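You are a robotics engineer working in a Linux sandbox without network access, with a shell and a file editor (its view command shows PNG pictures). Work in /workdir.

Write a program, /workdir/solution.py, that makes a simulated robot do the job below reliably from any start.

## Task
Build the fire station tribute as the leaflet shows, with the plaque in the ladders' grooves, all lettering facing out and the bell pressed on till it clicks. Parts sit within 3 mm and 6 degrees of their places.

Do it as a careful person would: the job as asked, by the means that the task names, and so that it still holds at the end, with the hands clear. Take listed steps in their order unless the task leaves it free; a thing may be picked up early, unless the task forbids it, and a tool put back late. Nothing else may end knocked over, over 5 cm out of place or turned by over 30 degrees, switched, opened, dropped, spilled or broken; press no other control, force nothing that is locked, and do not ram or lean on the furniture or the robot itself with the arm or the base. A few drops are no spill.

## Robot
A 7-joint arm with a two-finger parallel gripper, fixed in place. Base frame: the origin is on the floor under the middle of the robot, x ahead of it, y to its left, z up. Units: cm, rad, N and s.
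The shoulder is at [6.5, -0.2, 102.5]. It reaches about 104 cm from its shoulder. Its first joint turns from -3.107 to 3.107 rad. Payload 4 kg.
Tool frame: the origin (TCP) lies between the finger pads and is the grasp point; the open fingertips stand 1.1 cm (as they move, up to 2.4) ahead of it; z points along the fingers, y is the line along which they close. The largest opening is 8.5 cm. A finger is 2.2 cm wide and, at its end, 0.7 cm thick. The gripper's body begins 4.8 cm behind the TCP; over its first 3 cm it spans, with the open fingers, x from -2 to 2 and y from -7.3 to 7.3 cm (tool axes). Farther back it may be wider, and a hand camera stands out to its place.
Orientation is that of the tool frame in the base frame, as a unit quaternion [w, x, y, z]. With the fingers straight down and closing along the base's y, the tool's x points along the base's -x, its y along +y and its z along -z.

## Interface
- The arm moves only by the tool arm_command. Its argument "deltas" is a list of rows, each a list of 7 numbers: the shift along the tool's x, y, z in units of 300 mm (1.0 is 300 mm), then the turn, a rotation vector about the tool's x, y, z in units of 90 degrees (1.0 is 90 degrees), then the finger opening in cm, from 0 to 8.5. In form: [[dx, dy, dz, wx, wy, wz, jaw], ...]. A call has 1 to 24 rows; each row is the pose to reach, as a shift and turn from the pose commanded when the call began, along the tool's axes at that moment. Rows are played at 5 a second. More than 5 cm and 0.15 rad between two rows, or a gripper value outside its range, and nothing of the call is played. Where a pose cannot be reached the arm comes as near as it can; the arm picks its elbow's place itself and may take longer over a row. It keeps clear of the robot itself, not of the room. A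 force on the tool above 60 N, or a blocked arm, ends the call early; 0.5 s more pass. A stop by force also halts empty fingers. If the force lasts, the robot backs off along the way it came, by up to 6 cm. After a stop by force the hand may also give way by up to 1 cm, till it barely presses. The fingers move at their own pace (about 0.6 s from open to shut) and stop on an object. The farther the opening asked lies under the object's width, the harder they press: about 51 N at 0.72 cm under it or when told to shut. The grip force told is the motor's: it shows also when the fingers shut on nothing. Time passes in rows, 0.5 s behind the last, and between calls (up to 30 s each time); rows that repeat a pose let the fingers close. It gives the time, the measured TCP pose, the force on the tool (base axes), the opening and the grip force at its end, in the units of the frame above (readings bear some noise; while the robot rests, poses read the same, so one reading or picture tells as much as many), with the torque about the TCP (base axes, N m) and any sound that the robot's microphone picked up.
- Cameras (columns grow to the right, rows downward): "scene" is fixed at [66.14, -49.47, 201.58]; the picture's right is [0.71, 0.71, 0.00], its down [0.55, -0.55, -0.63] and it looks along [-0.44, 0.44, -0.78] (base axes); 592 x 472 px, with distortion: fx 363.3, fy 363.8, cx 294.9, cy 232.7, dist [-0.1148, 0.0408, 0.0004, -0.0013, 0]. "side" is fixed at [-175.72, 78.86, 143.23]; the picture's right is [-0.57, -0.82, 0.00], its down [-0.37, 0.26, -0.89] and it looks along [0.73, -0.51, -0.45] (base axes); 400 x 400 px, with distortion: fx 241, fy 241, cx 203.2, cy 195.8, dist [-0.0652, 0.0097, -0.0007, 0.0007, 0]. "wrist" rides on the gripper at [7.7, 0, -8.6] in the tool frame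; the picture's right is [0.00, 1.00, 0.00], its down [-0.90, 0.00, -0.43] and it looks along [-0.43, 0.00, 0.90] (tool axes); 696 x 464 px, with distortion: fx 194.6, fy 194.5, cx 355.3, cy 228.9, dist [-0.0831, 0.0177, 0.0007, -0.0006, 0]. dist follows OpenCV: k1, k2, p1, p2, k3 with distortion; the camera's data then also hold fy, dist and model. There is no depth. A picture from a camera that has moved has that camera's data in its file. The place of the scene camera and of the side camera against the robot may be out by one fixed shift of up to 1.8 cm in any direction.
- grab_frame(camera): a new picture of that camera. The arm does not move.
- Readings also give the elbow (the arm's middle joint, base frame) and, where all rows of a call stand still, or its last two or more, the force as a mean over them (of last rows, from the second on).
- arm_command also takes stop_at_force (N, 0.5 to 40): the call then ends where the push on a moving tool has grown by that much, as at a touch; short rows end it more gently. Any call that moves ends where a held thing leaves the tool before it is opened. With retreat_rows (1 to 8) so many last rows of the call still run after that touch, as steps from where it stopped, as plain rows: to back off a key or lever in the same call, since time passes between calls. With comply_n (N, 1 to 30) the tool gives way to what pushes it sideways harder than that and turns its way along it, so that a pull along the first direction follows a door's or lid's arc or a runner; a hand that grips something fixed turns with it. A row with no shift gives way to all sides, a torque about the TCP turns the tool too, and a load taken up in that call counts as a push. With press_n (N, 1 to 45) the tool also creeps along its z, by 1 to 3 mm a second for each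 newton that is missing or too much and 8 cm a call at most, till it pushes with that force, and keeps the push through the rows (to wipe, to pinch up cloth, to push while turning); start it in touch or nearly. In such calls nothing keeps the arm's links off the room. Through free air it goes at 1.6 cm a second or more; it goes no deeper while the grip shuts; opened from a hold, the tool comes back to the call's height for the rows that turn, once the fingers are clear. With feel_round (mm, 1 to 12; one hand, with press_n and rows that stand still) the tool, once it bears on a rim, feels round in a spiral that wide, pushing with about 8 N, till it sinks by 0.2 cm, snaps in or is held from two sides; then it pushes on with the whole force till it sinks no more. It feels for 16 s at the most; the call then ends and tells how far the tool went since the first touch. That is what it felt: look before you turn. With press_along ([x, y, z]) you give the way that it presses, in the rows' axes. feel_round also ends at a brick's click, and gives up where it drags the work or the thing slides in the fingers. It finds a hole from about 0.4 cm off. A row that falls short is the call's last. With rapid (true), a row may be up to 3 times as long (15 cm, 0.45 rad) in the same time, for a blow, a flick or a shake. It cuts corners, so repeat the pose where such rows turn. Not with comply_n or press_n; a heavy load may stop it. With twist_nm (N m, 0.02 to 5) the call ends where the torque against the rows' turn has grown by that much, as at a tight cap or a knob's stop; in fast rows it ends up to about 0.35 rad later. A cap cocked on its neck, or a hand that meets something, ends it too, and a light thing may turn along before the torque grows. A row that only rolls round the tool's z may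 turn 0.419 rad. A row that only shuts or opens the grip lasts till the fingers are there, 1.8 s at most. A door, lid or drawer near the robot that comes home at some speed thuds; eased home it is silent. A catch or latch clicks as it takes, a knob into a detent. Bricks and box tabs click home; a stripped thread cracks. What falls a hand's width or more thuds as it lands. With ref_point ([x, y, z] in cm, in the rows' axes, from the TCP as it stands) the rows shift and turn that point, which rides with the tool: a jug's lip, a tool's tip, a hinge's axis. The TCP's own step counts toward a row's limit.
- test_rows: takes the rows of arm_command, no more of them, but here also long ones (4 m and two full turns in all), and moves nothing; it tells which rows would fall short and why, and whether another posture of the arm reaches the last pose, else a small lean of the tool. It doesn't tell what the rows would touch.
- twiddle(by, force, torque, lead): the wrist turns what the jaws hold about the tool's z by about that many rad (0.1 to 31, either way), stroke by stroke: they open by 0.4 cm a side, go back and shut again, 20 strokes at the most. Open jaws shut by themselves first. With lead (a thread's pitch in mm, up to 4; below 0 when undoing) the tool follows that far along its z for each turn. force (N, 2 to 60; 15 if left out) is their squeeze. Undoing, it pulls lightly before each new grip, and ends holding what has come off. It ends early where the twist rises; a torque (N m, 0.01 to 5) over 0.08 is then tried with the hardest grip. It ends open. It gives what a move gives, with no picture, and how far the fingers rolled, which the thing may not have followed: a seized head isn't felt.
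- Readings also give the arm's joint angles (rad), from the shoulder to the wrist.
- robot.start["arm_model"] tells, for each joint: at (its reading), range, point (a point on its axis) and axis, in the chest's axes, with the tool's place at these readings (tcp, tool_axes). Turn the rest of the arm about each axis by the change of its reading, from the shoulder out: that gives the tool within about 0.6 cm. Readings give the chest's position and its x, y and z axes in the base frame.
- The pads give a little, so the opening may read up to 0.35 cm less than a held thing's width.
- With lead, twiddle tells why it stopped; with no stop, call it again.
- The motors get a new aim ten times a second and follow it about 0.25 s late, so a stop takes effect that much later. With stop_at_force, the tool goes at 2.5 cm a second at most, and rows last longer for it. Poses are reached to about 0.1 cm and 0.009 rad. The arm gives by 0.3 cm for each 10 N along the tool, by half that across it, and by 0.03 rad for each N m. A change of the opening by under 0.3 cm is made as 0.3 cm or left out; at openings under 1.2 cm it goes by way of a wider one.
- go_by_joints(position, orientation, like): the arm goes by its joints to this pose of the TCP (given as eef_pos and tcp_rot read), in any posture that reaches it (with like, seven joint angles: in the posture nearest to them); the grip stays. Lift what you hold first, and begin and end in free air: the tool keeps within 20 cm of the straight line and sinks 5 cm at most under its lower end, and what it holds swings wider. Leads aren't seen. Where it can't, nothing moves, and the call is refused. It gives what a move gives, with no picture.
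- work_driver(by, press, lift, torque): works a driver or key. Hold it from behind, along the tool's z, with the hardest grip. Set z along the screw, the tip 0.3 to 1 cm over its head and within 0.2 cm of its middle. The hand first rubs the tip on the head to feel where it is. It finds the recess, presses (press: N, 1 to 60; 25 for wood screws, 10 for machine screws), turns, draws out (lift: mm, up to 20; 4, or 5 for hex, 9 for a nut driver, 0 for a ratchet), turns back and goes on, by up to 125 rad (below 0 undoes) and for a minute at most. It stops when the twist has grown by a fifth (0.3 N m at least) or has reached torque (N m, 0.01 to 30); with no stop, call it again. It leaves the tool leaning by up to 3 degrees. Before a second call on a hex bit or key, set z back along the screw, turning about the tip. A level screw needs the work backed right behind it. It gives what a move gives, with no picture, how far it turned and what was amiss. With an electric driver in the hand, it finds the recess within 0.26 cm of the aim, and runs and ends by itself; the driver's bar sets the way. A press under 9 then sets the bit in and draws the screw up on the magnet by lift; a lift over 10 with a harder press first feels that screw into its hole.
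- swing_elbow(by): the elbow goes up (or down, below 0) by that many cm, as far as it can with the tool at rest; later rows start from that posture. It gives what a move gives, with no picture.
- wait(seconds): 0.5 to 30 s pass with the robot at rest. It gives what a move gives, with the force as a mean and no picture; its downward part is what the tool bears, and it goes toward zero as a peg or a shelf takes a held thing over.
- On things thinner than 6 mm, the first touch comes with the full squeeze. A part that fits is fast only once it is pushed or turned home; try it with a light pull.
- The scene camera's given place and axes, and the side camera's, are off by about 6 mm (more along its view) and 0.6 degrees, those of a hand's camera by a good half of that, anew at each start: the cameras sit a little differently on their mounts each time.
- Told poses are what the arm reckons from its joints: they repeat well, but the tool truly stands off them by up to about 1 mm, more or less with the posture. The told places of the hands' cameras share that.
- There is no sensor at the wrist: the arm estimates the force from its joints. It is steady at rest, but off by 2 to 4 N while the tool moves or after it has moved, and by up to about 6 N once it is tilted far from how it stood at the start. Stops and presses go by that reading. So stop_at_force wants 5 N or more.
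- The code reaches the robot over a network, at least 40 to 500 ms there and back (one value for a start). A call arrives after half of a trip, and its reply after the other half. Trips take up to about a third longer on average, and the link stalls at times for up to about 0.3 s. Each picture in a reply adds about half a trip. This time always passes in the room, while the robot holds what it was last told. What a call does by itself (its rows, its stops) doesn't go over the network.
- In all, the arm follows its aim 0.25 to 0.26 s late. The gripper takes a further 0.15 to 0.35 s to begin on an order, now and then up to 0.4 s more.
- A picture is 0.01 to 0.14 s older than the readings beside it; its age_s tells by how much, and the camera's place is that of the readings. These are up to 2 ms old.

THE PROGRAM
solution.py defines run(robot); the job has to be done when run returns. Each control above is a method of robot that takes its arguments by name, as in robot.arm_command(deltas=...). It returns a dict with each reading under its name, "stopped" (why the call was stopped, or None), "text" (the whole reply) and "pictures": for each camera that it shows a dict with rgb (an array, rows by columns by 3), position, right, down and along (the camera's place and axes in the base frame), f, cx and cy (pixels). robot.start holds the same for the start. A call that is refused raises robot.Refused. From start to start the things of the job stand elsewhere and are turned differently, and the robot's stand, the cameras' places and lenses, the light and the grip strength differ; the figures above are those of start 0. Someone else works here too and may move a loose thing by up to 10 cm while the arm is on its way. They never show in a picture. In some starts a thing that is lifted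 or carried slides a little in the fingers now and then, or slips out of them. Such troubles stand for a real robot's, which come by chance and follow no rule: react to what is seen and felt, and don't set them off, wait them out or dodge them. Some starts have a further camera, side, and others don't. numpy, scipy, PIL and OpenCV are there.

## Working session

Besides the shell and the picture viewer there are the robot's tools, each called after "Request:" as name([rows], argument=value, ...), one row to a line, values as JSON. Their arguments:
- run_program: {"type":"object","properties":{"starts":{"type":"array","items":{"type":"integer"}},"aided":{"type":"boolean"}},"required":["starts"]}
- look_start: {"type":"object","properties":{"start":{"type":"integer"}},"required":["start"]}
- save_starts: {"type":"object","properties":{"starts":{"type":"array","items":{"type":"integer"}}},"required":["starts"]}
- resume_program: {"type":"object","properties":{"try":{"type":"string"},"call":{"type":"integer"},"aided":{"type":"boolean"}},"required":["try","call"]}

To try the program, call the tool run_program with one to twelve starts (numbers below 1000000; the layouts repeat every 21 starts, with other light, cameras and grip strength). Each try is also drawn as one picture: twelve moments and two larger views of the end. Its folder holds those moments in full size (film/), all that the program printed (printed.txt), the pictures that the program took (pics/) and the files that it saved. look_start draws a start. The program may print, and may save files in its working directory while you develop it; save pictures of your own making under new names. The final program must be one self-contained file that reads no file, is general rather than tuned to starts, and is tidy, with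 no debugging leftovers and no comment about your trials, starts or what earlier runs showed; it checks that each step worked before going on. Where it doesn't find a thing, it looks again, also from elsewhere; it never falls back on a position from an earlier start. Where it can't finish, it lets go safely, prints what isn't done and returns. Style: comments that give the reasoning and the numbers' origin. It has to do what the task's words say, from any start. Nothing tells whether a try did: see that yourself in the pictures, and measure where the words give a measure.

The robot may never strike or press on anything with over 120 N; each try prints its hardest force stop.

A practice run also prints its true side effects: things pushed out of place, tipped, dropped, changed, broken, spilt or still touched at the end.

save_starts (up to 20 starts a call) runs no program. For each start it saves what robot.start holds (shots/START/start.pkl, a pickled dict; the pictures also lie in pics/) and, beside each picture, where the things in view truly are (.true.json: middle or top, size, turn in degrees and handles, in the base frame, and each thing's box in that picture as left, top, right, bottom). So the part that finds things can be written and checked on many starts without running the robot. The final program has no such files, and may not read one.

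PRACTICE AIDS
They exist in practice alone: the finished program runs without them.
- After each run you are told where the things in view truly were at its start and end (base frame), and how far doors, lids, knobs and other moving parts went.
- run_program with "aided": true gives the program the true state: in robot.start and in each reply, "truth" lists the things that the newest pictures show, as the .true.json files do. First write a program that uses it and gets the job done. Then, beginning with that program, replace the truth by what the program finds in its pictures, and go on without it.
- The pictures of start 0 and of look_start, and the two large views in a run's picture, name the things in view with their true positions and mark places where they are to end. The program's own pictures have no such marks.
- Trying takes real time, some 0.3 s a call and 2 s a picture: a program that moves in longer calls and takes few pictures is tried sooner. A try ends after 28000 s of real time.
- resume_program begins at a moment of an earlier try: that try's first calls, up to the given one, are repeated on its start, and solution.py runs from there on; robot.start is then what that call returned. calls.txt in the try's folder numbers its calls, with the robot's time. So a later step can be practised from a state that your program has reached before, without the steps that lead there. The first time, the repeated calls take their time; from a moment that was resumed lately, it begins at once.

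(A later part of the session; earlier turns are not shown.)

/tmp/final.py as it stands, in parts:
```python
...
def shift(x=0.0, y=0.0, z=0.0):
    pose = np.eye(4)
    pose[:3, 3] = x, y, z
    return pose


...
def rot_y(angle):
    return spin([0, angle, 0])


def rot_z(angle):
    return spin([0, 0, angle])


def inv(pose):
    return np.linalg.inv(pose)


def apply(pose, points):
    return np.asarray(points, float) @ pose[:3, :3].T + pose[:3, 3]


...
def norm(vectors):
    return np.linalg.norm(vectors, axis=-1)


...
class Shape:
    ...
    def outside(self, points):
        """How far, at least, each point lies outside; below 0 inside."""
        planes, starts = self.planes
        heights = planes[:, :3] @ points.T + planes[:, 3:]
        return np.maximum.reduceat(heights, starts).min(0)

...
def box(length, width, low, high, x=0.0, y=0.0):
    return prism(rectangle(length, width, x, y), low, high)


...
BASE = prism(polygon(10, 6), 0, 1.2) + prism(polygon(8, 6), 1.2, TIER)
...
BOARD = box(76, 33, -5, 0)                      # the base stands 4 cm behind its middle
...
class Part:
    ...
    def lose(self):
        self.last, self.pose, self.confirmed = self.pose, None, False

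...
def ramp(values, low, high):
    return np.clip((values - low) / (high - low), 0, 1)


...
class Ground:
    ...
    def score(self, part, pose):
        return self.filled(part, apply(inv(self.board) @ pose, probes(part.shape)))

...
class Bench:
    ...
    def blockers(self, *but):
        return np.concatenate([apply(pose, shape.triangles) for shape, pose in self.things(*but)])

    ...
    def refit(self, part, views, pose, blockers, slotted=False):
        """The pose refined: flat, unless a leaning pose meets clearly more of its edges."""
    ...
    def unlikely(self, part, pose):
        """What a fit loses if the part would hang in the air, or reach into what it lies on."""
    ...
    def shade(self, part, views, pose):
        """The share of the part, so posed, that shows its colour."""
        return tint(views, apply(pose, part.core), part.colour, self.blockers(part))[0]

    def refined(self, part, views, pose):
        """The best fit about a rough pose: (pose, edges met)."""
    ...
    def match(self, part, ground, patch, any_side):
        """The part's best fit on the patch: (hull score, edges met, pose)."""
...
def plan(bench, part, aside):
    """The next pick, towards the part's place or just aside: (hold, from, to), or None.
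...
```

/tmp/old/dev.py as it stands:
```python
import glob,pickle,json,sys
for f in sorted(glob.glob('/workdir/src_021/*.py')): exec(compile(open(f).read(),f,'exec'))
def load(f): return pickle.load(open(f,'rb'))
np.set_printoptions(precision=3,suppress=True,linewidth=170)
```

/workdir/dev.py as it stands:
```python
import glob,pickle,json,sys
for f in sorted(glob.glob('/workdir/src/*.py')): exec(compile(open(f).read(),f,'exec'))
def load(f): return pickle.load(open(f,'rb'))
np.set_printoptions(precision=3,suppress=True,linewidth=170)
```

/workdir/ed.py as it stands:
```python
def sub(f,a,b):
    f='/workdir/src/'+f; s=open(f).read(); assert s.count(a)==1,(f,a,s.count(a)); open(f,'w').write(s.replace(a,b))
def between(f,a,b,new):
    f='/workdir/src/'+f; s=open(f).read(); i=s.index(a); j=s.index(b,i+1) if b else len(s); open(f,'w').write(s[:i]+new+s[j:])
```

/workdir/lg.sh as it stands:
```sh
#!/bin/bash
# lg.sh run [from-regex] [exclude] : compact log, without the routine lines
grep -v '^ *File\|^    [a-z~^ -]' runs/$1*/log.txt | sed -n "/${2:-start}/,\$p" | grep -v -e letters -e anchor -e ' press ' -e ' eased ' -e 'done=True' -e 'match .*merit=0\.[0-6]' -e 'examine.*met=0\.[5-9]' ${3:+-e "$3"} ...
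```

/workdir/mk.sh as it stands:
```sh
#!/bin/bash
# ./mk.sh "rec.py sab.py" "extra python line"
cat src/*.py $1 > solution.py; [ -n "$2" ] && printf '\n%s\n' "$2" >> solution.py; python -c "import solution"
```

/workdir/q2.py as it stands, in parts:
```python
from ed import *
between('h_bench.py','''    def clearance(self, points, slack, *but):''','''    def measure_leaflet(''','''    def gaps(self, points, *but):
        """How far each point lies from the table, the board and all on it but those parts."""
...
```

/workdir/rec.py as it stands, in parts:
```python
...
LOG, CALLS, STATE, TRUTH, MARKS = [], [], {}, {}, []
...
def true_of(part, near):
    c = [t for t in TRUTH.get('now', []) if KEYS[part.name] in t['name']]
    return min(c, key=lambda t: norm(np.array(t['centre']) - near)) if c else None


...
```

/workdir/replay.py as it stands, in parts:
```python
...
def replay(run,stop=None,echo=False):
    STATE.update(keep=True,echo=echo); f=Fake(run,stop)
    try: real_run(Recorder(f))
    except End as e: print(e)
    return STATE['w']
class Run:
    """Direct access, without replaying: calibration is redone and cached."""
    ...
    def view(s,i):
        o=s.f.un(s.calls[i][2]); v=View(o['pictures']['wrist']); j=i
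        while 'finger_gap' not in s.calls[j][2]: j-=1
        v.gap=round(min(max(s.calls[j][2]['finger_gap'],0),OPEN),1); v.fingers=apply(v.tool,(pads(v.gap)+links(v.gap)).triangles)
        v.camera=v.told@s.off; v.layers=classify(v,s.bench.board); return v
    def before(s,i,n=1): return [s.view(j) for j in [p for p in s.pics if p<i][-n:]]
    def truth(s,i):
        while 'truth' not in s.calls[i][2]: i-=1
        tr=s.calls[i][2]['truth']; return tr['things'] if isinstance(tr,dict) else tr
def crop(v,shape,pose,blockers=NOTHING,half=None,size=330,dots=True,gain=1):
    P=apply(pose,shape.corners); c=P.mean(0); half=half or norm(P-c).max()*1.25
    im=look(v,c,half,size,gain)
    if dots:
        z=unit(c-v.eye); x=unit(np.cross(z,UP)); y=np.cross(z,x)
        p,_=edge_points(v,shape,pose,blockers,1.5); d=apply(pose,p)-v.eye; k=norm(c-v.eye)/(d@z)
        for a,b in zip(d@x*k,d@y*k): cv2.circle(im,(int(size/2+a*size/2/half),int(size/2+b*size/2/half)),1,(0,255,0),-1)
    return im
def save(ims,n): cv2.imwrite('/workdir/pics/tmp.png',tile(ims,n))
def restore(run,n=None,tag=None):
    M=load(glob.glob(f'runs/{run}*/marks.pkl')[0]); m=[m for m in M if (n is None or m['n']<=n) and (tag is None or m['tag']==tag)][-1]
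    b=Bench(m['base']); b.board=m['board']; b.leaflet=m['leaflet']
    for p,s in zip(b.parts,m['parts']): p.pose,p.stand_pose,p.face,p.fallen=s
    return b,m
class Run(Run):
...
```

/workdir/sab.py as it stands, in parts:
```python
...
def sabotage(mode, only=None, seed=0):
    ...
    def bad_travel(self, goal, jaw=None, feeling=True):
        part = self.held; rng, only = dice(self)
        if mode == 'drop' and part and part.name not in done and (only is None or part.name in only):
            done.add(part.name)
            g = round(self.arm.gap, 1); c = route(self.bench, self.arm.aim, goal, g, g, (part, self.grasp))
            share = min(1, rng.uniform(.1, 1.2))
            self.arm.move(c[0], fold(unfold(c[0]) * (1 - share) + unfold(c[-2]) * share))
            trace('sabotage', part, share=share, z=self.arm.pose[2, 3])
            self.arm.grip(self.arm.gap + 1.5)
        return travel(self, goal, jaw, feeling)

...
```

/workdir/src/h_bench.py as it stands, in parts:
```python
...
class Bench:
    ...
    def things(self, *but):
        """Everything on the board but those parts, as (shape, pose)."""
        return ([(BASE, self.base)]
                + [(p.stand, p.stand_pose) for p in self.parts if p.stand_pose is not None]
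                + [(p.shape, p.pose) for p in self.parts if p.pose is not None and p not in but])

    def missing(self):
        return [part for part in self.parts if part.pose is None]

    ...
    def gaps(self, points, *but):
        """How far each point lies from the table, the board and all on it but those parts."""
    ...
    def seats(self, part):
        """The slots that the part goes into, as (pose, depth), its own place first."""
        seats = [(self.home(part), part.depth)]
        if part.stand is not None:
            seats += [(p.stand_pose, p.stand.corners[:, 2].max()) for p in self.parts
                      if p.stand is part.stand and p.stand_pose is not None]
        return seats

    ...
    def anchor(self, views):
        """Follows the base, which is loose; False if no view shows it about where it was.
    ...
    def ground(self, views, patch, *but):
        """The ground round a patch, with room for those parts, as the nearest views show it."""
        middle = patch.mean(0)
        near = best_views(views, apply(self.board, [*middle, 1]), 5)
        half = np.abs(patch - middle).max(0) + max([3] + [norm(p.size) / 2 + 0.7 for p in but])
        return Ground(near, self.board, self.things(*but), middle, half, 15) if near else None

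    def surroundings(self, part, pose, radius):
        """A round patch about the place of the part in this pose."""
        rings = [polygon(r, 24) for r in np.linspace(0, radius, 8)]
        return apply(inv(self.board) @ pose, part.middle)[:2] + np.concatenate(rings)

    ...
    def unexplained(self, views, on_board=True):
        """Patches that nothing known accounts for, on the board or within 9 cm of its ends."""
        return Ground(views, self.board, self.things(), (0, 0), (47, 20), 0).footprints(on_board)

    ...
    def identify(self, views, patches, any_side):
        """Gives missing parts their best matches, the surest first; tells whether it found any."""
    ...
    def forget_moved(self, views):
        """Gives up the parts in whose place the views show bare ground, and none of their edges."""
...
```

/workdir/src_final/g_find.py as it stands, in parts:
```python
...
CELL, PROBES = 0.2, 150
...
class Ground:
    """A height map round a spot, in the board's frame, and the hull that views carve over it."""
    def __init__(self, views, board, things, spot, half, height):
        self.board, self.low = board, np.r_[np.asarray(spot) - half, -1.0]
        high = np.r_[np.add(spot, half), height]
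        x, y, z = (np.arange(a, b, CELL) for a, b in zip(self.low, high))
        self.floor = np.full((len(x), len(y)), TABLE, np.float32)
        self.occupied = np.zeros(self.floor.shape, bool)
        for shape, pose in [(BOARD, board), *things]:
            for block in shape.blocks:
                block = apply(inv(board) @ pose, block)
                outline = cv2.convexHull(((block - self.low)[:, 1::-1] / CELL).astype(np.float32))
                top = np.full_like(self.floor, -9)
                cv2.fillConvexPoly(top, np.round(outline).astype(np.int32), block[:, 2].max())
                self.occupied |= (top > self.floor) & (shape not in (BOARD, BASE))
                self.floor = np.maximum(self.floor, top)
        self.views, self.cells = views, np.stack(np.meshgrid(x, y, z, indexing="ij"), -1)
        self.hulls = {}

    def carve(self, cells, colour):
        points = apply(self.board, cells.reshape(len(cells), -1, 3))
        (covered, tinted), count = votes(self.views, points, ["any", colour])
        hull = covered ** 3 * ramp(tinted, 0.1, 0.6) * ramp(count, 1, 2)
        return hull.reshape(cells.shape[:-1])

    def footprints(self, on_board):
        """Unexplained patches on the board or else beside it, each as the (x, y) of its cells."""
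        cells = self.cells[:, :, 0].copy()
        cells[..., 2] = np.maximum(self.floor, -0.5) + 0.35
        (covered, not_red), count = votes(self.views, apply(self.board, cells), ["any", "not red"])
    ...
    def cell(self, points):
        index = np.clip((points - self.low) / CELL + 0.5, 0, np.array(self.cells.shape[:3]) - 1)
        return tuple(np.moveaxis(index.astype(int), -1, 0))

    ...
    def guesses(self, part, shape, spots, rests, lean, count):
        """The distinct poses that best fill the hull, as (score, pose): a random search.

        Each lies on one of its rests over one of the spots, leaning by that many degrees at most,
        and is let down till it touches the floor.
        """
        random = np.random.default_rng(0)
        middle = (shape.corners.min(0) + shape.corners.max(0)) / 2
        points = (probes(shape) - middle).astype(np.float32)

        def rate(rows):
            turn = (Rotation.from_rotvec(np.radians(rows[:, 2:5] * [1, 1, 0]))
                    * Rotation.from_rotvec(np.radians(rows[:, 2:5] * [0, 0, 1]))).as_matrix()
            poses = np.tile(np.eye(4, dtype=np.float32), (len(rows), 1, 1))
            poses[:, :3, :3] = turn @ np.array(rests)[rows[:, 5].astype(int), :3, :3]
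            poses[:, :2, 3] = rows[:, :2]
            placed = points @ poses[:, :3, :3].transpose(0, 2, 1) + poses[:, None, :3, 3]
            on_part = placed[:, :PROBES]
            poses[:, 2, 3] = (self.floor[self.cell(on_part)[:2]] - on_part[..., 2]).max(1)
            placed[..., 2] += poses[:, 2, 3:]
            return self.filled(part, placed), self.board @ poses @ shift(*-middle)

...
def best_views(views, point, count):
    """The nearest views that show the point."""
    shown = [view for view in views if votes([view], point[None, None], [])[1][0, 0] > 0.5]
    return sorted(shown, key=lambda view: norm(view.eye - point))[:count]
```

```bash
cd /workdir && for f in t14.py t15.py t16.py t21.py why.py; do echo "--- $f"; cat $f; done; nproc; grep -c dropped runs/*/log.txt | grep -v ':0' | wc -l; grep -n "trace(" src/j_work.py
```

```text
--- t14.py
# true slide of held parts at hover, in the tool frame
from replay import *
def true_near(r,n,part,c):
    cs=[t for t in r.truth(n) if KEYS[part.name] in t['name']]
    return min(cs,key=lambda t:norm(np.array(t['centre'])-c)) if cs else None
def hovers(runs):
  for d in sorted(glob.glob(f'runs/{runs}')):
    name=d.split('/')[1]; M=load(d+'/marks.pkl'); r=None; prev=None
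    for m in M:
        if m['tag'] in('before','gauge'): prev=m
        if m['tag']!='hover': continue
        r=r or Run(name); part=next(p for p in r.bench.parts if p.name==m['part'])
        e=[]
        for k in (prev,m):
            c=apply(k['pose'],part.middle); t=true_near(r,k['n']-1,part,c); e.append(np.array(t['centre'])-c if t else np.full(3,np.nan))
        yield name,r,m,part,e[1]-e[0],t
if __name__=='__main__':
    small=[]
    for name,r,m,part,e,t in hovers(sys.argv[1]):
        loc=e@m['aim'][:3,:3]
        if norm(e)>.17 or (t and t['tilt']>1): print(name[-7:],m['n'],part.name[:12],loc.round(2),t['tilt'])
        else: small.append(loc)
    print(len(small),np.nanstd(small,0),np.nanmean(small,0))
--- t15.py
# first surveys again, with the present finder
from replay import *
import time
for run in sys.argv[1:]:
    r=Run(run,tag='start'); b=r.bench; n=r.m['n']
    views=[r.view(i) for i in [p for p in r.pics if p>=n][:9]]
    TRUTH['now']=sum([r.truth(i) for i in [p for p in r.pics if p>=n][:9]],[])
    del LOG[:]; t=time.time()
    b.measure_leaflet(views)
    while b.identify(views,b.unexplained(views),False): pass
    m1=[p.name for p in b.missing()]
    for beside in (True,False):
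        if b.missing(): b.identify(views,b.unexplained(views,beside),True)
    import re
    good=[];bad=[]
    for l in LOG:
        m=re.search(r'^\s*\d+ (.{13})match +err\[(.*?)\].*score=([-\d.]+) met=([\d.]+) shade=([\d.]+)',l)
        if m: (good if norm(np.array(m[2].split(),float))<.6 else bad).append((round(float(m[3])+float(m[4]),2),m[1].strip(),m[3],m[4],m[5]))
    err=max(norm(p.centre-true_of(p,p.centre)['centre']) for p in b.parts if p.pose is not None)
    best={}
    for g in good: best[g[1]]=max(best.get(g[1],g),g)
    print(run,f'{time.time()-t:.0f}s',m1,[p.name for p in b.missing()],f'{err:.2f}',' '.join(f'{k[:5]}:{g[2]}/{g[3]}/{g[4]}' for k,g in sorted(best.items())).replace('0.','.'),flush=True)
--- t16.py
# later surveys again, with the present finder: t16.py run [n ...]
from replay import *
import time
run=sys.argv[1]
M=load(glob.glob(f'runs/{run}*/marks.pkl')[0])
ns=[int(a) for a in sys.argv[2:]] or sorted({m['n'] for m in M if m['tag'] in('lost','dropped')})
r=Run(run)
for n in ns:
    b,m=restore(run,n); r.bench=b
    idx=[p for p in r.pics if p>=n][:9]
    views=[r.view(i) for i in idx]
    TRUTH['now']=sum([r.truth(i) for i in idx],[])
    del LOG[:]; t=time.time(); miss=b.missing()
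    b.anchor(best_views(views,b.base[:3,3],2)); b.forget_moved(views)
    for beside in (True,False):
        if b.missing(): b.identify(views,b.unexplained(views,beside),True)
    print('==',n,[p.name for p in miss],f'{time.time()-t:.0f}s still',[p.name for p in b.missing()])
    for l in LOG:
        if 'anchor' not in l and not any(f'merit=0.{k}' in l for k in range(6)): print('   ',' '.join(l.split()[1:]).replace('[ ','[')[:150])
--- t21.py
from replay import *
D=load('hyd.pkl')
for d in D:
    for v in d['views']: v.rgb=v.rgb.astype(np.float32)
    d['true']=d['pose']@rot_z(-((heading(d['pose'][:3,0])-d['yaw']+60)%120-60))
def model(r0=.3,a=1.02,r=.45,b=1.4,tr=.13,c=1.62,z=2.82,sides=8):
    n=lathe([(r0,.87),(r0,a),(r,a),(r,b),(tr,c)],sides)
    return BARREL+sum((n.at(shift(z=z)@rot_z(k)@rot_x(90)) for k in (0,120,240)),Shape())
def errs(shape,kind,single=False):
    out=[]
    for d in D:
        if d['kind']!=kind: continue
        bl=d['blockers'] if kind=='seated' else NOTHING
        for vs in ([[v] for v in d['views']] if single else [d['views']]):
            p,met=fit(vs,shape,d['pose'],[.02,.02,0,0,0,8] if single else LEVEL,(2,1,1),bl)
            ang=(heading(apply(inv(d['true']),vs[0].eye))+90+60)%120-60
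            out.append((pose_step(inv(d['true'])@p)[5],met,ang))
    return np.array(out)
if __name__=='__main__':
    e=errs(model(),'loose',True)
    for lo in range(-60,60,15):
        k=(e[:,2]>=lo)&(e[:,2]<lo+15)
        if k.any(): print(lo,k.sum(),e[k,0].mean().round(1),e[k,0].std().round(1))
    def rep(**k):
        e=errs(model(**k),'loose'); print(k,'mean %.1f rms %.2f max %.1f met %.3f'%(e[:,0].mean(),np.sqrt((e[:,0]**2).mean()),np.abs(e[:,0]).max(),e[:,1].mean()),flush=True)
    rep()
    for k in [dict(a=.9),dict(a=.95,b=1.33,c=1.55),dict(b=1.3,c=1.5),dict(b=1.3,c=1.32),dict(b=1.4,c=1.42),dict(r=.5),dict(r=.4),dict(z=2.7),dict(z=2.95),dict(r0=.44),dict(sides=12)]: rep(**k)
--- why.py
from t12 import *
from collections import Counter
def why(b,st,h):
    p=h.part; tool=st.pose@h.frame
    if -tool[2,2]<np.cos(np.radians(MOST_LEAN)): return 'lean'
    before, above = tool @ shift(z=-h.back), shift(z=st.depth + 0.9) @ tool
    if not h.sound: return 'unsound'
    cl=[]
    for pose,gap in ((tool,h.closed),(tool,h.opening),(before,h.opening)):
        pts,sl=hand_points(gap); cl.append([b.clearance(apply(pose,pts[sl==k]),k,p) for k in (.7,.25,0)])
    cl=np.min(cl,0)
    r=all([within_reach(t) for t in (tool,before,above)])
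    bad=[n+f'{c:.1f}' for n,c in zip(('wrist','link','pad'),cl) if c<.12]+([] if r else ['reach'])
    return f'l{np.degrees(np.arccos(min(1,-tool[2,2]))):.0f}r{unfold(tool)[5]:.0f}:'+(','.join(bad) or 'ok')
def pairs(b,p,a,z,n=8):
    out=[(h.width,h.flush,why(b,a,h),why(b,z,h)) for h in holds(p) if why(b,a,h).endswith('ok')]
    out=[o for o in out if o[3]!='lean']
    for o in out[:n]: print('   ',o)
2
30
54:            trace("noroute", self.held)
148:            trace("lost", part, lost=[other.name for other in bench.missing()])
161:            trace("grip", part, gap=arm.gap, width=hold.width)
171:        trace("missed", part, stopped=arm.stopped)
186:        trace("before", part, view=view, pose=pose, met=met, w=hold.width, kind="flush" if hold.flush else "grip" if hold.grip else "pinch", lean=np.degrees(np.arccos(min(1, -arm.pose[2, 2]))))
239:        trace("lower", self.held, height=self.height(pose), stopped=bool(arm.stopped), off=pose_step(inv(pose) @ arm.pose @ self.grasp))
251:        trace("hover", self.held, view=view, held=self.grasp, met=met, slide=slide, sunk=sunk_met, d=pose_step(inv(view.tool) @ pose @ inv(self.grasp))[[1, 3, 5]])
296:                trace("feel", self.held, height=height, off=pose_step(inv(seat) @ arm.pose @ self.grasp))
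327:        trace("gauge", part, view=view, pose=part.pose, d=pose_step(inv(pose) @ part.pose))
343:            trace("press", self.held, force=arm.force, clicks=arm.clicks, off=pose_step(inv(start) @ arm.pose))
349:        trace("eased", self.held, force=arm.force, off=pose_step(inv(start) @ arm.pose))
380:        trace("plan", part, w=hold.width, tip=apply(hold.frame, [0, 0, tip_ahead(hold.width)]), lean=[round(np.degrees(np.arccos(min(1, -(s.pose @ hold.frame)[2, 2])))) for s in (start, end)], to="final" if end.final else "slot" if end.depth else "aslant" if end.then is not end else "board", up=end.pose[2, :3])
387:            trace("dropped", part, z=arm.pose[2, 3] - bench.board[2, 3])
393:            trace("square", None, joints=arm.joints)
406:                trace("clear", other)
436:                trace("doubt", part, pose=part.pose, off=pose_step(inv(bench.home(part)) @ part.pose))
438:            trace("seen", part, pose=part.pose, off=pose_step(inv(bench.home(part)) @ part.pose) if self.done(part) else part.pose[2, :3], done=self.done(part))
465:            trace("start", None, worker=worker, met=met)
487:        trace("STUCK", None, why=traceback.format_exc())
```

```bash
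cd /workdir && rm -rf src_031 && cp -r src src_031 && cat > t22.py <<'E'
# all surveys after drops, with the finder in the given folder: t22.py folder k/n
import sys,glob,time
from replay import *
import dev, replay
folder=sys.argv[1]; k,N=map(int,sys.argv[2].split('/'))
for f in sorted(glob.glob(f'/workdir/{folder}/*.py')):
    exec(compile(open(f).read(),f,'exec'),replay.__dict__)
cases=[]
for d in sorted(glob.glob('runs/*/marks.pkl')):
    run=d.split('/')[1]
    if len(sys.argv)>3 and not any(run.startswith(a) for a in sys.argv[3:]): continue
    try: M=load(d)
    except Exception: continue
    cases+=[(run,n) for n in sorted({m['n'] for m in M if m['tag']=='dropped' or (len(sys.argv)>3 and m['tag']=='lost')})]
cur=None
for run,n in cases[k::N]:
    try:
        if cur!=run: r=Run(run); cur=run
        b,m=restore(run,n); r.bench=b
        part=next(p for p in b.parts if p.name==m['part'])
        if m['tag']=='dropped' or part.pose is not None and not b.missing(): part.lose()
        if part.last is None: part.last=m['aim']@m['grasp']
        idx=[p for p in r.pics if p>=n][:9]
        if len(idx)<9: continue
        views=[r.view(i) for i in idx]
        replay.TRUTH['now']=sum([r.truth(i) for i in idx],[])
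        t=time.time()
        b.anchor(replay.best_views(views,b.base[:3,3],2)); b.forget_moved(views)
        miss=b.missing()
        for on in (True,False):
            if b.missing(): b.identify(views,b.unexplained(views,on),True)
        b.identify(views,[b.surroundings(p,p.last,6) for p in b.missing() if p.last is not None],True)
        out=[]
        for p in miss:
            if p.pose is None: out.append(f'{p.name}: NONE'); continue
            tr=true_of(p,p.centre)
            out.append(f"{p.name}: e={norm(p.centre-tr['centre']):.2f} tilt {np.degrees(np.arccos(p.pose[2,2])):.0f}/{tr['tilt']}" if tr else f'{p.name}: no truth')
        print(run,n,'; '.join(out),f'| {time.time()-t:.0f}s',flush=True)
    except Exception as e: print(run,n,'ERR',repr(e),flush=True)
E
python - <<'E'
from ed import *
sub('g_find.py','''                block = apply(inv(board) @ pose, block)
                outline = cv2.convexHull(((block - self.low)[:, 1::-1] / CELL).astype(np.float32))
                top = np.full_like(self.floor, -9)
                cv2.fillConvexPoly(top, np.round(outline).astype(np.int32), block[:, 2].max())
                self.occupied |= (top > self.floor) & (shape not in (BOARD, BASE))
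                self.floor = np.maximum(self.floor, top)
        self.views, self.cells = views, np.stack(np.meshgrid(x, y, z, indexing="ij"), -1)
        self.hulls = {}
''','''                block = apply(inv(board) @ pose, block)
                raised = self.under(block) & (self.floor < block[:, 2].max())
                self.occupied |= raised & (shape not in (BOARD, BASE))
                self.floor[raised] = block[:, 2].max()
        self.views, self.cells = views, np.stack(np.meshgrid(x, y, z, indexing="ij"), -1)
        self.bed, self.hulls = self.floor.copy(), {}

    def under(self, block):
        """The cells under a convex block."""
        outline = cv2.convexHull(((block - self.low)[:, 1::-1] / CELL).astype(np.float32))
        mask = np.zeros(self.floor.shape, np.uint8)
        return cv2.fillConvexPoly(mask, np.round(outline).astype(np.int32), 1) > 0

    def dig(self, part, seat, depth):
        """Opens a slot in the bed that guesses lie on, 3 mm wider all round so that they hit it."""
        hole = apply(inv(self.board) @ seat, box(*part.size[:2] + 0.6, 0, depth).corners)
        free = self.under(hole) & (self.floor < hole[:, 2].max() + 0.1)
        self.bed[free] = np.minimum(self.bed[free], hole[:, 2].min())
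''')
sub('g_find.py','(self.floor[self.cell(on_part)[:2]] - on_part[..., 2])','(self.bed[self.cell(on_part)[:2]] - on_part[..., 2])')
sub('g_find.py','and is let down till it touches the floor.','and is let down till it touches the bed.')
sub('h_bench.py','''        return Ground(near, self.board, self.things(*but), middle, half, 15) if near else None
''','''        if not near:
            return None
        ground = Ground(near, self.board, self.things(*but), middle, half, 15)
        # A falling part may catch in a slot with one corner.
        for part in [*self.missing(), *but]:
            for seat, depth in self.seats(part):
                ground.dig(part, seat, depth)
        return ground
''')
E
export OMP_NUM_THREADS=1 OPENBLAS_NUM_THREADS=1
(python t22.py src_031 0/1 031_start201 > /tmp/a.txt 2>&1 &  python t22.py src 0/1 031_start201 > /tmp/b.txt 2>&1; wait); cat /tmp/a.txt; echo; cat /tmp/b.txt
```

```text
031_start201 75 gold name plate: e=0.13 tilt 0/0 | 1s
031_start201 261 right ladder: e=0.45 tilt 118/50 | 24s
031_start201 286 right ladder: NONE | 52s
031_start201 309 right ladder: NONE | 44s
031_start201 328 right ladder: NONE | 47s
031_start201 347 right ladder: NONE | 50s
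031_start201 370 right ladder: NONE | 59s

031_start201 75 gold name plate: e=0.13 tilt 0/0 | 1s
031_start201 261 right ladder: e=0.31 tilt 49/50 | 25s
031_start201 286 right ladder: NONE | 53s
031_start201 309 right ladder: NONE | 44s
031_start201 328 right ladder: NONE | 44s
031_start201 347 right ladder: NONE | 49s
031_start201 370 right ladder: NONE | 58s
```

```bash
cd /workdir && cat > t23.py <<'E'
from replay import *
import time
run='031_start201'
r=Run(run)
true=None
for n in (261,286,309,328,347,370):
    b,m=restore(run,n); r.bench=b
    part=b.parts[7]
    if part.pose is not None: part.lose()
    part.fallen=n>261
    idx=[p for p in r.pics if p>=n][:9]
    views=[r.view(i) for i in idx]
    TRUTH['now']=sum([r.truth(i) for i in idx],[])
    b.anchor(best_views(views,b.base[:3,3],2)); b.forget_moved(views)
    print('==',n,[p.name for p in b.missing()])
    last=shift(50.9,46.5,76)
    for name,patches in (('foot',b.unexplained(views)),('round',[b.surroundings(part,last,6)])):
        for patch in patches:
            if norm(apply(b.board,[*patch.mean(0),0])[:2]-[50.9,46.5])>8: continue
            g=b.ground(views,patch); score,met,pose=b.match(part,g,patch,True)
            if pose is None: print(name,'none'); continue
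            print(name,len(patch),f'score {score:.2f} met {met:.2f}',apply(pose,part.middle)-[50.9,46.5,80.7],pose[:3,2],pose[:3,1], 'shade',round(b.shade(part,g.views,pose),2))
            if n==261 and name=='foot': true=pose
    if true is not None:
        p,met=b.refit(part,g.views[:4],true,b.blockers(part)); print('   from true',round(met,2),'score',g.score(part,p).round(2),apply(p,part.middle)-[50.9,46.5,80.7],'unlikely',b.unlikely(part,p),flush=True)
    if n==261:
        close=[r.view(i) for i in (283,285)]
        part.fallen=True
        p,met=b.refined(part,close,true); print('   close',round(met,2),apply(p,part.middle)-[50.9,46.5,80.7],p[:3,2],p[:3,0],b.shade(part,close,p)); true=p
        save([crop(v,part.shape,p,b.blockers(part),size=500) for v in close],2)
        part.pose=p
        t=time.time(); leg=plan(b,part,True); print('   plan',leg and (leg[0].width,leg[0].frame[:3,3],(p@leg[0].frame)[:3,2],leg[2].pose[2,:3]),round(time.time()-t))
E
python t23.py
```

```text
== 261 ['right ladder']
round 192 score 0.58 met 0.31 [-0.06 -0.11  0.1 ] [-0.53  0.45  0.72] [-0.71 -0.7  -0.09] shade 0.8Traceback (most recent call last):
  File "/workdir/t23.py", line 29, in <module>
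    p,met=b.refined(part,close,true); print('   close',round(met,2),apply(p,part.middle)-[50.9,46.5,80.7],p[:3,2],p[:3,0],b.shade(part,close,p)); true=p
          ~~~~~~~~~^^^^^^^^^^^^^^^^^
  File "/workdir/src/h_bench.py", line 196, in refined
    blockers, options, seat = self.blockers(part), [pose], self.seat_of(part, pose)
                                                           ~~~~~~~~~~~~^^^^^^^^^^^^
  File "/workdir/src/h_bench.py", line 77, in seat_of
    ends = apply(pose, [[0, 0, 0], [0, 0, part.size[2]]])
  File "/workdir/src/a_geom.py", line 58, in apply
    return np.asarray(points, float) @ pose[:3, :3].T + pose[:3, 3]
                                       ~~~~^^^^^^^^
TypeError: 'NoneType' object is not subscriptable
```

View /workdir/pics/tmp.png

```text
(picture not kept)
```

```bash
cd /workdir && cat > t23.py <<'E'
from replay import *
import time
run='031_start201'
r=Run(run)
C=np.array([50.9,46.5,80.7]); true=shift(*C)@rot_z(135)@rot_y(50)@shift(0,0,-4.8)
for n in (261,286,309,328,347,370):
    b,m=restore(run,n); r.bench=b
    part=b.parts[7]
    if part.pose is not None: part.lose()
    part.fallen=n>261
    idx=[p for p in r.pics if p>=n][:9]
    views=[r.view(i) for i in idx]
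    b.anchor(best_views(views,b.base[:3,3],2)); b.forget_moved(views)
    print('==',n,[p.name for p in b.missing()])
    last=shift(50.9,46.5,76)
    for name,patches in (('foot',b.unexplained(views)),('round',[b.surroundings(part,last,6)])):
        for patch in patches:
            if norm(apply(b.board,[*patch.mean(0),0])[:2]-[50.9,46.5])>8: continue
            g=b.ground(views,patch); score,met,pose=b.match(part,g,patch,True)
            if pose is None: print(name,'none'); continue
            print(name,len(patch),f'score {score:.2f} met {met:.2f}',apply(pose,part.middle)-C,pose[:3,2],pose[:3,1], 'shade',round(b.shade(part,g.views,pose),2))
    p,met=b.refit(part,g.views[:4],true,b.blockers(part)); print('   from true',round(met,2),'score',g.score(part,p).round(2),apply(p,part.middle)-C,'unlikely',b.unlikely(part,p),flush=True)
    if n==261:
        close=[r.view(i) for i in (283,285)]
        part.fallen=True
        p,met=b.refined(part,close,true); print('   close',round(met,2),apply(p,part.middle)-C,p[:3,2],p[:3,0],b.shade(part,close,p),b.unlikely(part,p))
        save([crop(v,part.shape,p,b.blockers(part),size=450) for v in close+g.views[:4]],3)
        part.pose=p
        t=time.time(); leg=plan(b,part,True); print('   plan',leg and (leg[0].width,leg[0].frame[:3,3],(p@leg[0].frame)[:3,2],leg[2].pose[2,:3]),round(time.time()-t))
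E
python t23.py
```

```text
== 261 ['right ladder']
round 192 score 0.58 met 0.31 [-0.06 -0.11  0.1 ] [-0.53  0.45  0.72] [-0.71 -0.7  -0.09] shade 0.8
   from true 0.49 score 0.56 [-0.12  0.09  0.01] unlikely 0.0
   close 0.59 [-0.03  0.1  -0.02] [-0.54  0.54  0.65] [-0.46  0.46 -0.76] 0.88748123976076 0.0
   plan (1, array([-0.88,  0.  ,  6.68]), array([ 0.06, -0.05, -1.  ]), array([-0.76, -0.  ,  0.65])) 5
== 286 ['right ladder']
foot 49 score 0.52 met 0.30 [-2.93  1.45 -1.49] [-0.81  0.58  0.05] [-0.56 -0.8   0.19] shade 0.37
round 192 score 0.44 met 0.35 [-0.81 -0.05 -1.57] [ 0.82 -0.57  0.04] [ 0.57  0.8  -0.2 ] shade 0.57
   from true 0.48 score 0.47 [-0.08  0.03 -0.01] unlikely 0.0
== 309 ['right ladder']
round 192 score 0.53 met 0.37 [ 0.21 -0.35 -0.22] [ 0.54 -0.47 -0.7 ] [0.69 0.72 0.04] shade 0.79
   from true 0.58 score 0.5 [-0.08  0.09  0.01] unlikely 0.0
== 328 ['right ladder']
round 192 score 0.52 met 0.52 [ 0.1  -0.11 -0.2 ] [-0.54  0.53  0.65] [-0.71 -0.71 -0.01] shade 0.8
   from true 0.57 score 0.47 [-0.03  0.03 -0.03] unlikely 0.0
== 347 ['right ladder']
round 192 score 0.56 met 0.41 [-1.15  1.1   2.5 ] [ 0.28 -0.39 -0.88] [ 0.59  0.79 -0.16] shade 0.82
   from true 0.12 score 0.61 [-0.2   0.07  0.11] unlikely 0.45
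== 370 ['right ladder']
round 192 score 0.59 met 0.35 [ 0.13 -0.14  0.  ] [ 0.49 -0.51 -0.71] [ 0.7   0.71 -0.03] shade 0.77
   from true 0.49 score 0.44 [-0.09  0.08  0.05] unlikely 0.0
```

View /workdir/pics/tmp.png

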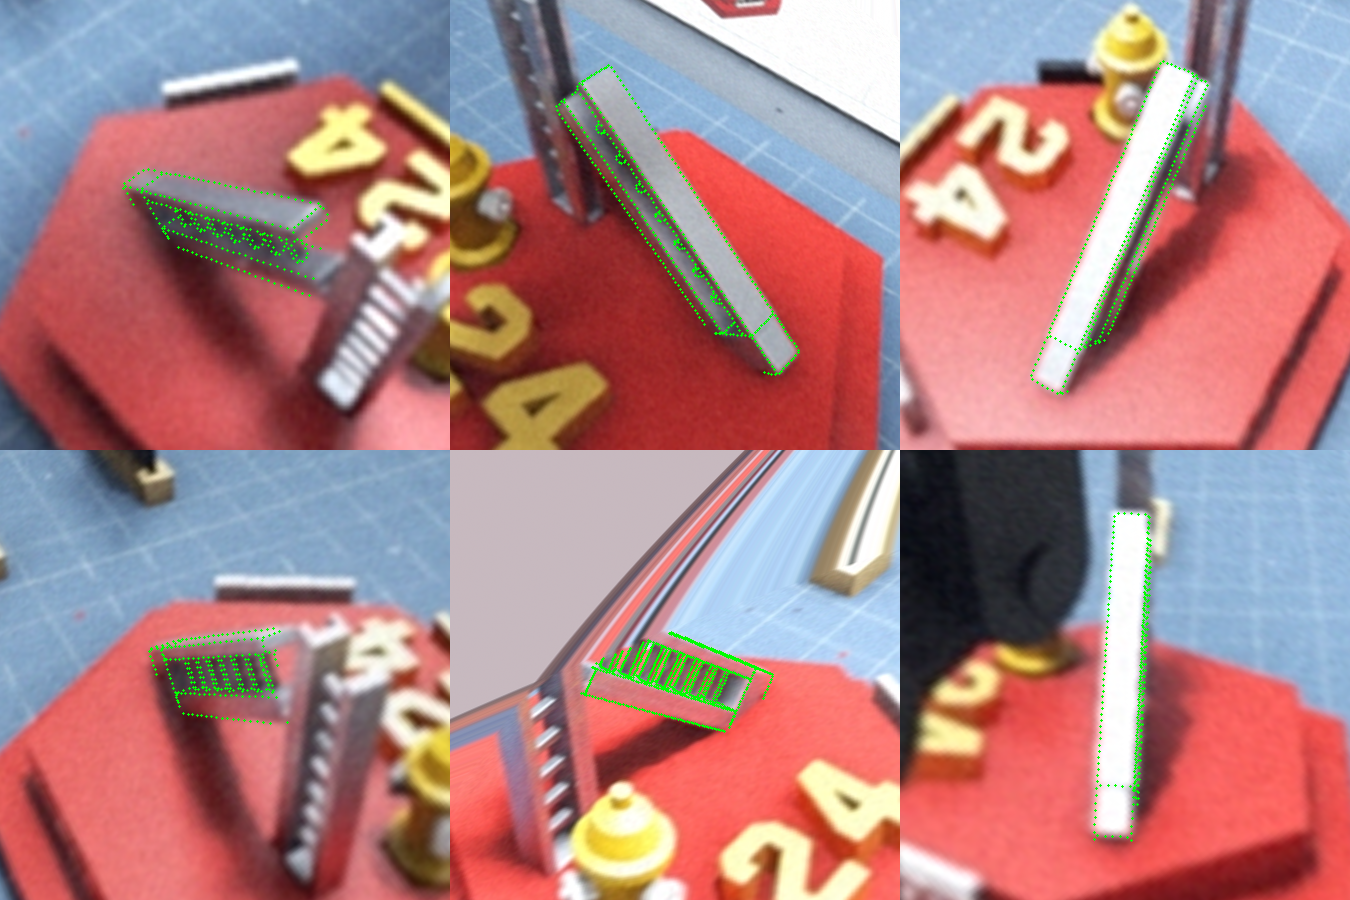

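```bash
cd /workdir && python - <<'E'
from ed import *
between('h_bench.py','        # The slots aren\'t cut out of the shapes','    def move_base','''        # The slots aren't cut out of the shapes, so a point is no deeper in than it is from a slot.
        sunk = -self.gaps(points, part)
        for other in self.parts:
            for seat, depth in self.seats(other):
                local = apply(inv(seat), points)
                sunk = np.minimum(sunk, np.maximum(other.shape.outside(local), local[:, 2] - depth))
        return 0.15 * afloat + 0.45 * ramp(sunk.max(), 0.25, 0.55)

''')
E
sed -n '/def unlikely/,/def move_base/p' src/h_bench.py
export OMP_NUM_THREADS=1 OPENBLAS_NUM_THREADS=1
(python t22.py src_031 0/1 > /tmp/a.txt 2>&1 &  python t22.py src 0/1 > /tmp/b.txt 2>&1; wait); wc -l /tmp/a.txt /tmp/b.txt
```

```text
    def unlikely(self, part, pose):
        """What a fit loses if the part would hang in the air, or reach into what it lies on."""
        if self.seat_of(part, pose) is not None:
            return 0
        points = apply(pose, part.shape.skin(0.3))
        afloat = ramp(self.clearance(points, 0, part), 0.3, 0.45)
        # The slots aren't cut out of the shapes, so a point is no deeper in than it is from a slot.
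        sunk = -self.gaps(points, part)
        for other in self.parts:
            for seat, depth in self.seats(other):
                local = apply(inv(seat), points)
                sunk = np.minimum(sunk, np.maximum(other.shape.outside(local), local[:, 2] - depth))
        return 0.15 * afloat + 0.45 * ramp(sunk.max(), 0.25, 0.55)

    def move_base(self, pose):
Still running in the background as job /tmp/bash_jobs.1000/7d7c4430bf52 (pid 12340).
```

```bash
cd /workdir && python - <<'E'
import re
A=[l.strip() for l in open('/tmp/a.txt')]; B=[l.strip() for l in open('/tmp/b.txt')]
print(len(A),len(B))
def good(l):
    es=[float(x) for x in re.findall(r'e=([\d.]+)',l)]
    return 'NONE' not in l and 'ERR' not in l and 'no truth' not in l and all(e<.6 for e in es)
print('old',sum(map(good,A)),'new',sum(map(good,B)))
for a,b in zip(A,B):
    if a.split('|')[0]!=b.split('|')[0] or not good(b): print(a[:130]); print('   ->',' '.join(b.split()[2:])[:120] if a.split('|')[0]!=b.split('|')[0] else 'same')
E
```

```text
115 115
old 104 new 103
017_start0 68 black name plate: e=0.68 tilt 13/14 | 7s
   -> same
021_start22 481 white name plate: e=13.90 tilt 90/0 | 12s
   -> same
out.append(f"{p.name}: e={norm(p.centre-tr['centre']):.2f} tilt {np.degrees(np.arccos(p.pose[2,2])):.0f}/{tr['tilt']}" if tr else 
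   -> same
021_start27 297 right ladder: e=0.79 tilt 71/71 | 24s
   -> same
024_start51 278 right ladder: e=0.21 tilt 90/90 | 18s
   -> right ladder: e=0.24 tilt 90/90 | 19s
025_start57 903 right ladder: e=1.12 tilt 0/0 | 17s
   -> right ladder: e=0.90 tilt nan/0 | 18s
025_start57 1898 beam: e=2.91 tilt 0/0 | 5s
   -> same
025_start59 697 right ladder: e=1.89 tilt 128/0 | 13s
   -> right ladder: e=0.46 tilt 0/0 | 14s
025_start60 216 white name plate: e=17.10 tilt 14/12 | 9s
   -> same
026_start64 354 hydrant: NONE | 21s
   -> same
026_start67 209 hydrant: e=0.35 tilt 70/69 | 7s
   -> hydrant: e=0.33 tilt 68/69 | 8s
031_start201 261 right ladder: e=0.45 tilt 118/50 | 31s
   -> right ladder: e=0.31 tilt 49/50 | 30s
031_start202 85 gold name plate: e=24.37 tilt 17/10 | 6s
   -> same
031_start203 374 beam: e=0.46 tilt 4/4 | 6s
   -> beam: e=0.64 tilt 177/4 | 7s
031_start204 300 right ladder: e=0.17 tilt 89/90 | 11s
   -> right ladder: e=1.09 tilt 90/90 | 12s
031_start205 52 black name plate: e=34.47 tilt 98/1 | 4s
   -> same
```

```bash
cd /workdir && W=150 ./lg.sh 031_start202 'gold name.*dropped' | head -8; echo; W=150 ./lg.sh 031_start205 'black name.*dropped' | head -12; echo; W=150 ./lg.sh 031_start204 'right ladder.*dropped' | head -8; echo;  W=150 ./lg.sh 031_start203 'beam.*dropped' | head -40
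```

```text
 85 gold dropped z=10.02
 106 gold match err[.04 .1 .03] yaw0 tilt10 score=.61 met=.45 shade=.38 merit=.76 up=[0 .17 .99]
 106 gold match err[-9.44 22.45 -.62] yaw-2 tilt10 score=.57 met=.44 shade=.69 merit=.81 up=[0 -.29 .96]
 114 gold examine met=.41 shade=.63
 114 gold upright upright=.22 inverted=.07
 114 gold seen err[-9.41 22.46 -.46] yaw-180 tilt10 off=[.01 .21 .98] done=False
 114 gold plan w=5 tip=[0 -.97 1.87] lean=[3, 15] to=final up=[0 0 1.]
 119 gold before err[-9.42 22.41 -.47] yaw-180 tilt10 met=.37 w=5 kind=grip lean=2.96

 52 black dropped z=10.07
 73 black match err[29.34 -18.04 1.38] yaw-130 tilt1 score=.54 met=.53 shade=.04 merit=.76 up=[-.99 .03 -.14]
 73 black match err[0 -.11 -.07] yaw1 tilt1 score=.21 met=.58 shade=.17 merit=.7 up=[0 0 1.]
 78 black examine met=.37 shade=.04
 78 black lost lost=['black name plate']
 98 black match err[-.05 -.14 -.17] yaw1 tilt1 score=.24 met=.69 shade=.19 merit=.83 up=[0 .01 1. ]
 103 black upright upright=.41 inverted=.18
 107 gold seen err[-.02 -.07 -.07] yaw-0 tilt0 off=[0 0 1.] done=False
 107 gold plan w=5 tip=[0 -.85 1.6 ] lean=[0, 0] to=final up=[0 0 1.]
 111 gold before err[0 -.06 -.07] yaw1 tilt0 met=.49 w=5 kind=grip lean=.26
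 114 gold grip gap=5.0 width=5
 118 gold hover err[-.02 -.03 -.08] yaw1 tilt1 met=.4 slide=-.01 sunk=.41 d=[-.01 -.47 .26]

 300 right ladder dropped z=16.31
 321 right ladder match err[-.15 .01 -.08] yaw0 tilt90 score=.56 met=.71 shade=.81 merit=1.22 up=[-.1 .99 .01]
 325 black examine met=.47 shade=.5
 325 black upright upright=.31 inverted=.19
 325 black doubt err[.25 -.03 -.07] yaw-1 tilt0 off=[-.04 -.01 .07 -11.01 -1.4 -.68]
 330 black upright upright=.48 inverted=.3
 359 right ladder seen err[-.13 .03 -.11] yaw0 tilt90 off=[0 1. 0] done=False
 359 right ladder plan w=2.2 tip=[0 .26 .95] lean=[30, 30] to=board up=[0 1. 0]

 374 beam dropped z=15.02
 395 beam match err[.01 -.08 -.06] yaw-180 tilt4 score=.71 met=.55 shade=.99 merit=1.03 up=[0 0 1.]
 399 beam doubt err[-.1 -.1 -.06] yaw180 tilt4 off=[-.01 .64 0 0 0 -.36]
 403 beam seen err[-.06 -.09 -.05] yaw180 tilt4 off=[0 -.06 1. ] done=False
 403 beam plan w=1.8 tip=[0 0 .3] lean=[4, 0] to=board up=[0 0 1.]
 407 beam before err[-.04 -.11 -.05] yaw-180 tilt4 met=.58 w=1.8 kind=grip lean=3.64
 410 beam grip gap=1.81 width=1.8
 414 beam lower height=.03 stopped=True off=[.02 .02 .05 -.09 -.2 .06]
 421 black examine met=.43 shade=.43
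 421 black doubt err[.32 -.11 -.02] yaw-1 tilt0 off=[-.05 -.02 .08 -11.08 -1.48 -.7 ]
 426 right ladder moved shade=.09 seen=1.14
 426 black lost lost=['right ladder']
 445 right ladder match err[-.07 -.06 -.03] yaw2 tilt4 score=.28 met=.6 shade=.66 merit=.96 up=[0 .06 1. ]
 449 black examine met=.44 shade=.43
 449 black seen err[.36 -.04 -.01] yaw-1 tilt0 off=[.04 -.2 .98] done=False
 449 black plan w=5 tip=[0 -.77 .95] lean=[19, 30] to=slot up=[0 0 1.]
 449 noroute 
 453 black examine met=.47 shade=.47
 462 white upright upright=.91 inverted=.37
 475 plaque moved shade=.09 seen=1.56
 475 hydrant lost lost=['plaque']
 502 left ladder doubt err[-.03 -.13 -.04] yaw1 tilt4 off=[.02 -.06 .04 -3.78 .02 1.02]
 506 left ladder seen err[-.13 -.09 -.05] yaw-0 tilt4 off=[-.01 -.07 1. ] done=False
 506 plaque clear 
 510 plaque examine met=.49 shade=.59
 510 plaque upright upright=.86 inverted=.3
 510 plaque plan w=.4 tip=[0 0 5.2] lean=[4, 0] to=slot up=[0 0 1.]
 515 plaque before err[-.09 -.1 -.02] yaw-1 tilt4 met=.47 w=.4 kind=grip lean=3.78
 518 plaque grip gap=.4 width=.4
 523 plaque hover err[-.04 -.12 -.02] yaw-0 tilt1 met=.35 slide=.26 sunk=.34 d=[0 .58 -.13]
 530 plaque lower height=.08 stopped=False off=[-.05 -.05 .09 -.15 .17 .08]
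 537 left ladder examine met=.44 shade=.53
 537 right ladder moved shade=.3 seen=1.8
 537 left ladder lost lost=['right ladder']
 556 right ladder match err[-.11 -.07 -.07] yaw-0 tilt0 score=.29 met=.47 shade=.53 merit=.81 up=[0 0 1.]
 560 left ladder plan w=1 tip=[0 0 7.6] lean=[0, 0] to=final up=[0 0 1.]
 564 left ladder before err[-.02 -.09 -.06] yaw-0 tilt0 met=.53 w=1 kind=grip lean=.05
 567 left ladder grip gap=1.01 width=1
 570 left ladder hover err[-.07 -.07 -.09] yaw-0 tilt0 met=.39 slide=.42 sunk=.38 d=[-.02 -.13 .14]
 576 left ladder lower height=-.02 stopped=False off=[0 .01 -.02 -.07 .06 .04]
```

```bash
cd /workdir && W=150 ./lg.sh 031_start202 'gold name.*dropped' | sed -n 8,30p; cat > t24.py <<'E'
from replay import *
r=Run('031_start202',114)
p=r.bench.parts[1]; print(p.pose, [q.stand_pose[:3,3] for q in r.bench.parts[:3]])
vs=r.before(114,2)+r.before(119,1)
save([crop(v,p.shape,p.pose,r.bench.blockers(p),size=400,half=5,dots=d) for d in (False,True) for v in vs],3)
E
python t24.py
```

```text
 119 gold before err[-9.42 22.41 -.47] yaw-180 tilt10 met=.37 w=5 kind=grip lean=2.96
 122 gold grip gap=.0 width=5
 122 gold missed stopped=None
 124 square joints=[39.82 60.1 -52.43 76.89 50.99 63.43 126.8 ]
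 145 gold match err[.1 .12 0 ] yaw0 tilt10 score=.67 met=.53 shade=.33 merit=.86 up=[0 .22 .98]
 149 gold upright upright=.84 inverted=.56
 149 gold doubt err[-.01 .11 .05] yaw0 tilt10 off=[.04 .02 .03 9.05 .22 -.23]
 153 gold upright upright=.82 inverted=.55
 153 gold seen err[.04 .09 .02] yaw0 tilt10 off=[0 .17 .99] done=False
 153 gold plan w=5 tip=[0 -.85 1.6 ] lean=[10, 0] to=final up=[0 0 1.]
 157 gold before err[.01 .1 .02] yaw0 tilt10 met=.81 w=5 kind=grip lean=9.99
 160 gold grip gap=4.99 width=5
 163 gold hover err[.05 .03 .03] yaw0 tilt0 met=.52 slide=-.0 sunk=.52 d=[0 -.24 .12]
 166 gold lower height=.57 stopped=True off=[.02 .06 .57 .01 -.01 -.14]
 169 gold lower height=-.04 stopped=False off=[-.02 .04 -.04 .16 .05 -.14]
 180 gold upright upright=.92 inverted=.48
 185 white seen err[0 .1 .04] yaw0 tilt0 off=[0 0 1.] done=False
 185 white plan w=5 tip=[0 -.85 1.6 ] lean=[0, 0] to=final up=[0 0 1.]
 189 white before err[0 .06 .04] yaw0 tilt0 met=.68 w=5 kind=grip lean=.3
 192 white grip gap=4.99 width=5
 196 white hover err[.09 .01 .01] yaw0 tilt0 met=.62 slide=-.02 sunk=.66 d=[-.01 -.67 .27]
 203 white lower height=-.05 stopped=True off=[0 -.01 -.05 .1 .15 .35]
 215 digit 2 seen err[-.03 .02 .04] yaw1 tilt25 off=[-.12 -.4 .91] done=False
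[[-0.71 -0.68  0.16 30.35]
 [ 0.7  -0.7   0.14 52.25]
 [ 0.01  0.21  0.98 74.97]
 [ 0.    0.    0.    1.  ]] [array([30.33, 52.26, 74.94]), array([20.37, 42.27, 74.93]), array([25.31, 47.26, 74.94])]
```

View /workdir/pics/tmp.png

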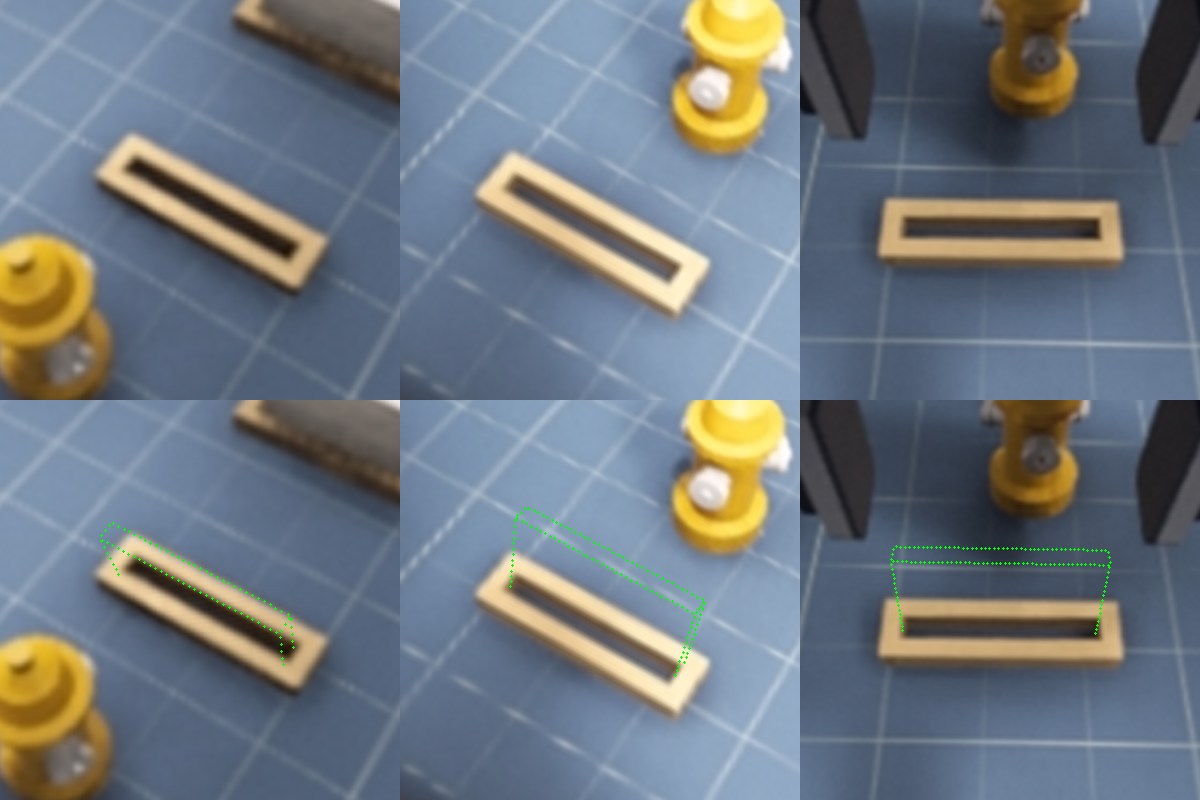

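```bash
cd /workdir && sed -e 's/share = min(1, rng.uniform(.1, 1.2))/share = rng.uniform(.92, .98)/' sab.py > sab2.py && ./mk.sh "rec.py sab2.py" "sabotage('drop', only=['right ladder'], seed=32)" && python fin.py /tmp/final.py
```

```text
unused def run
2259 lines
```

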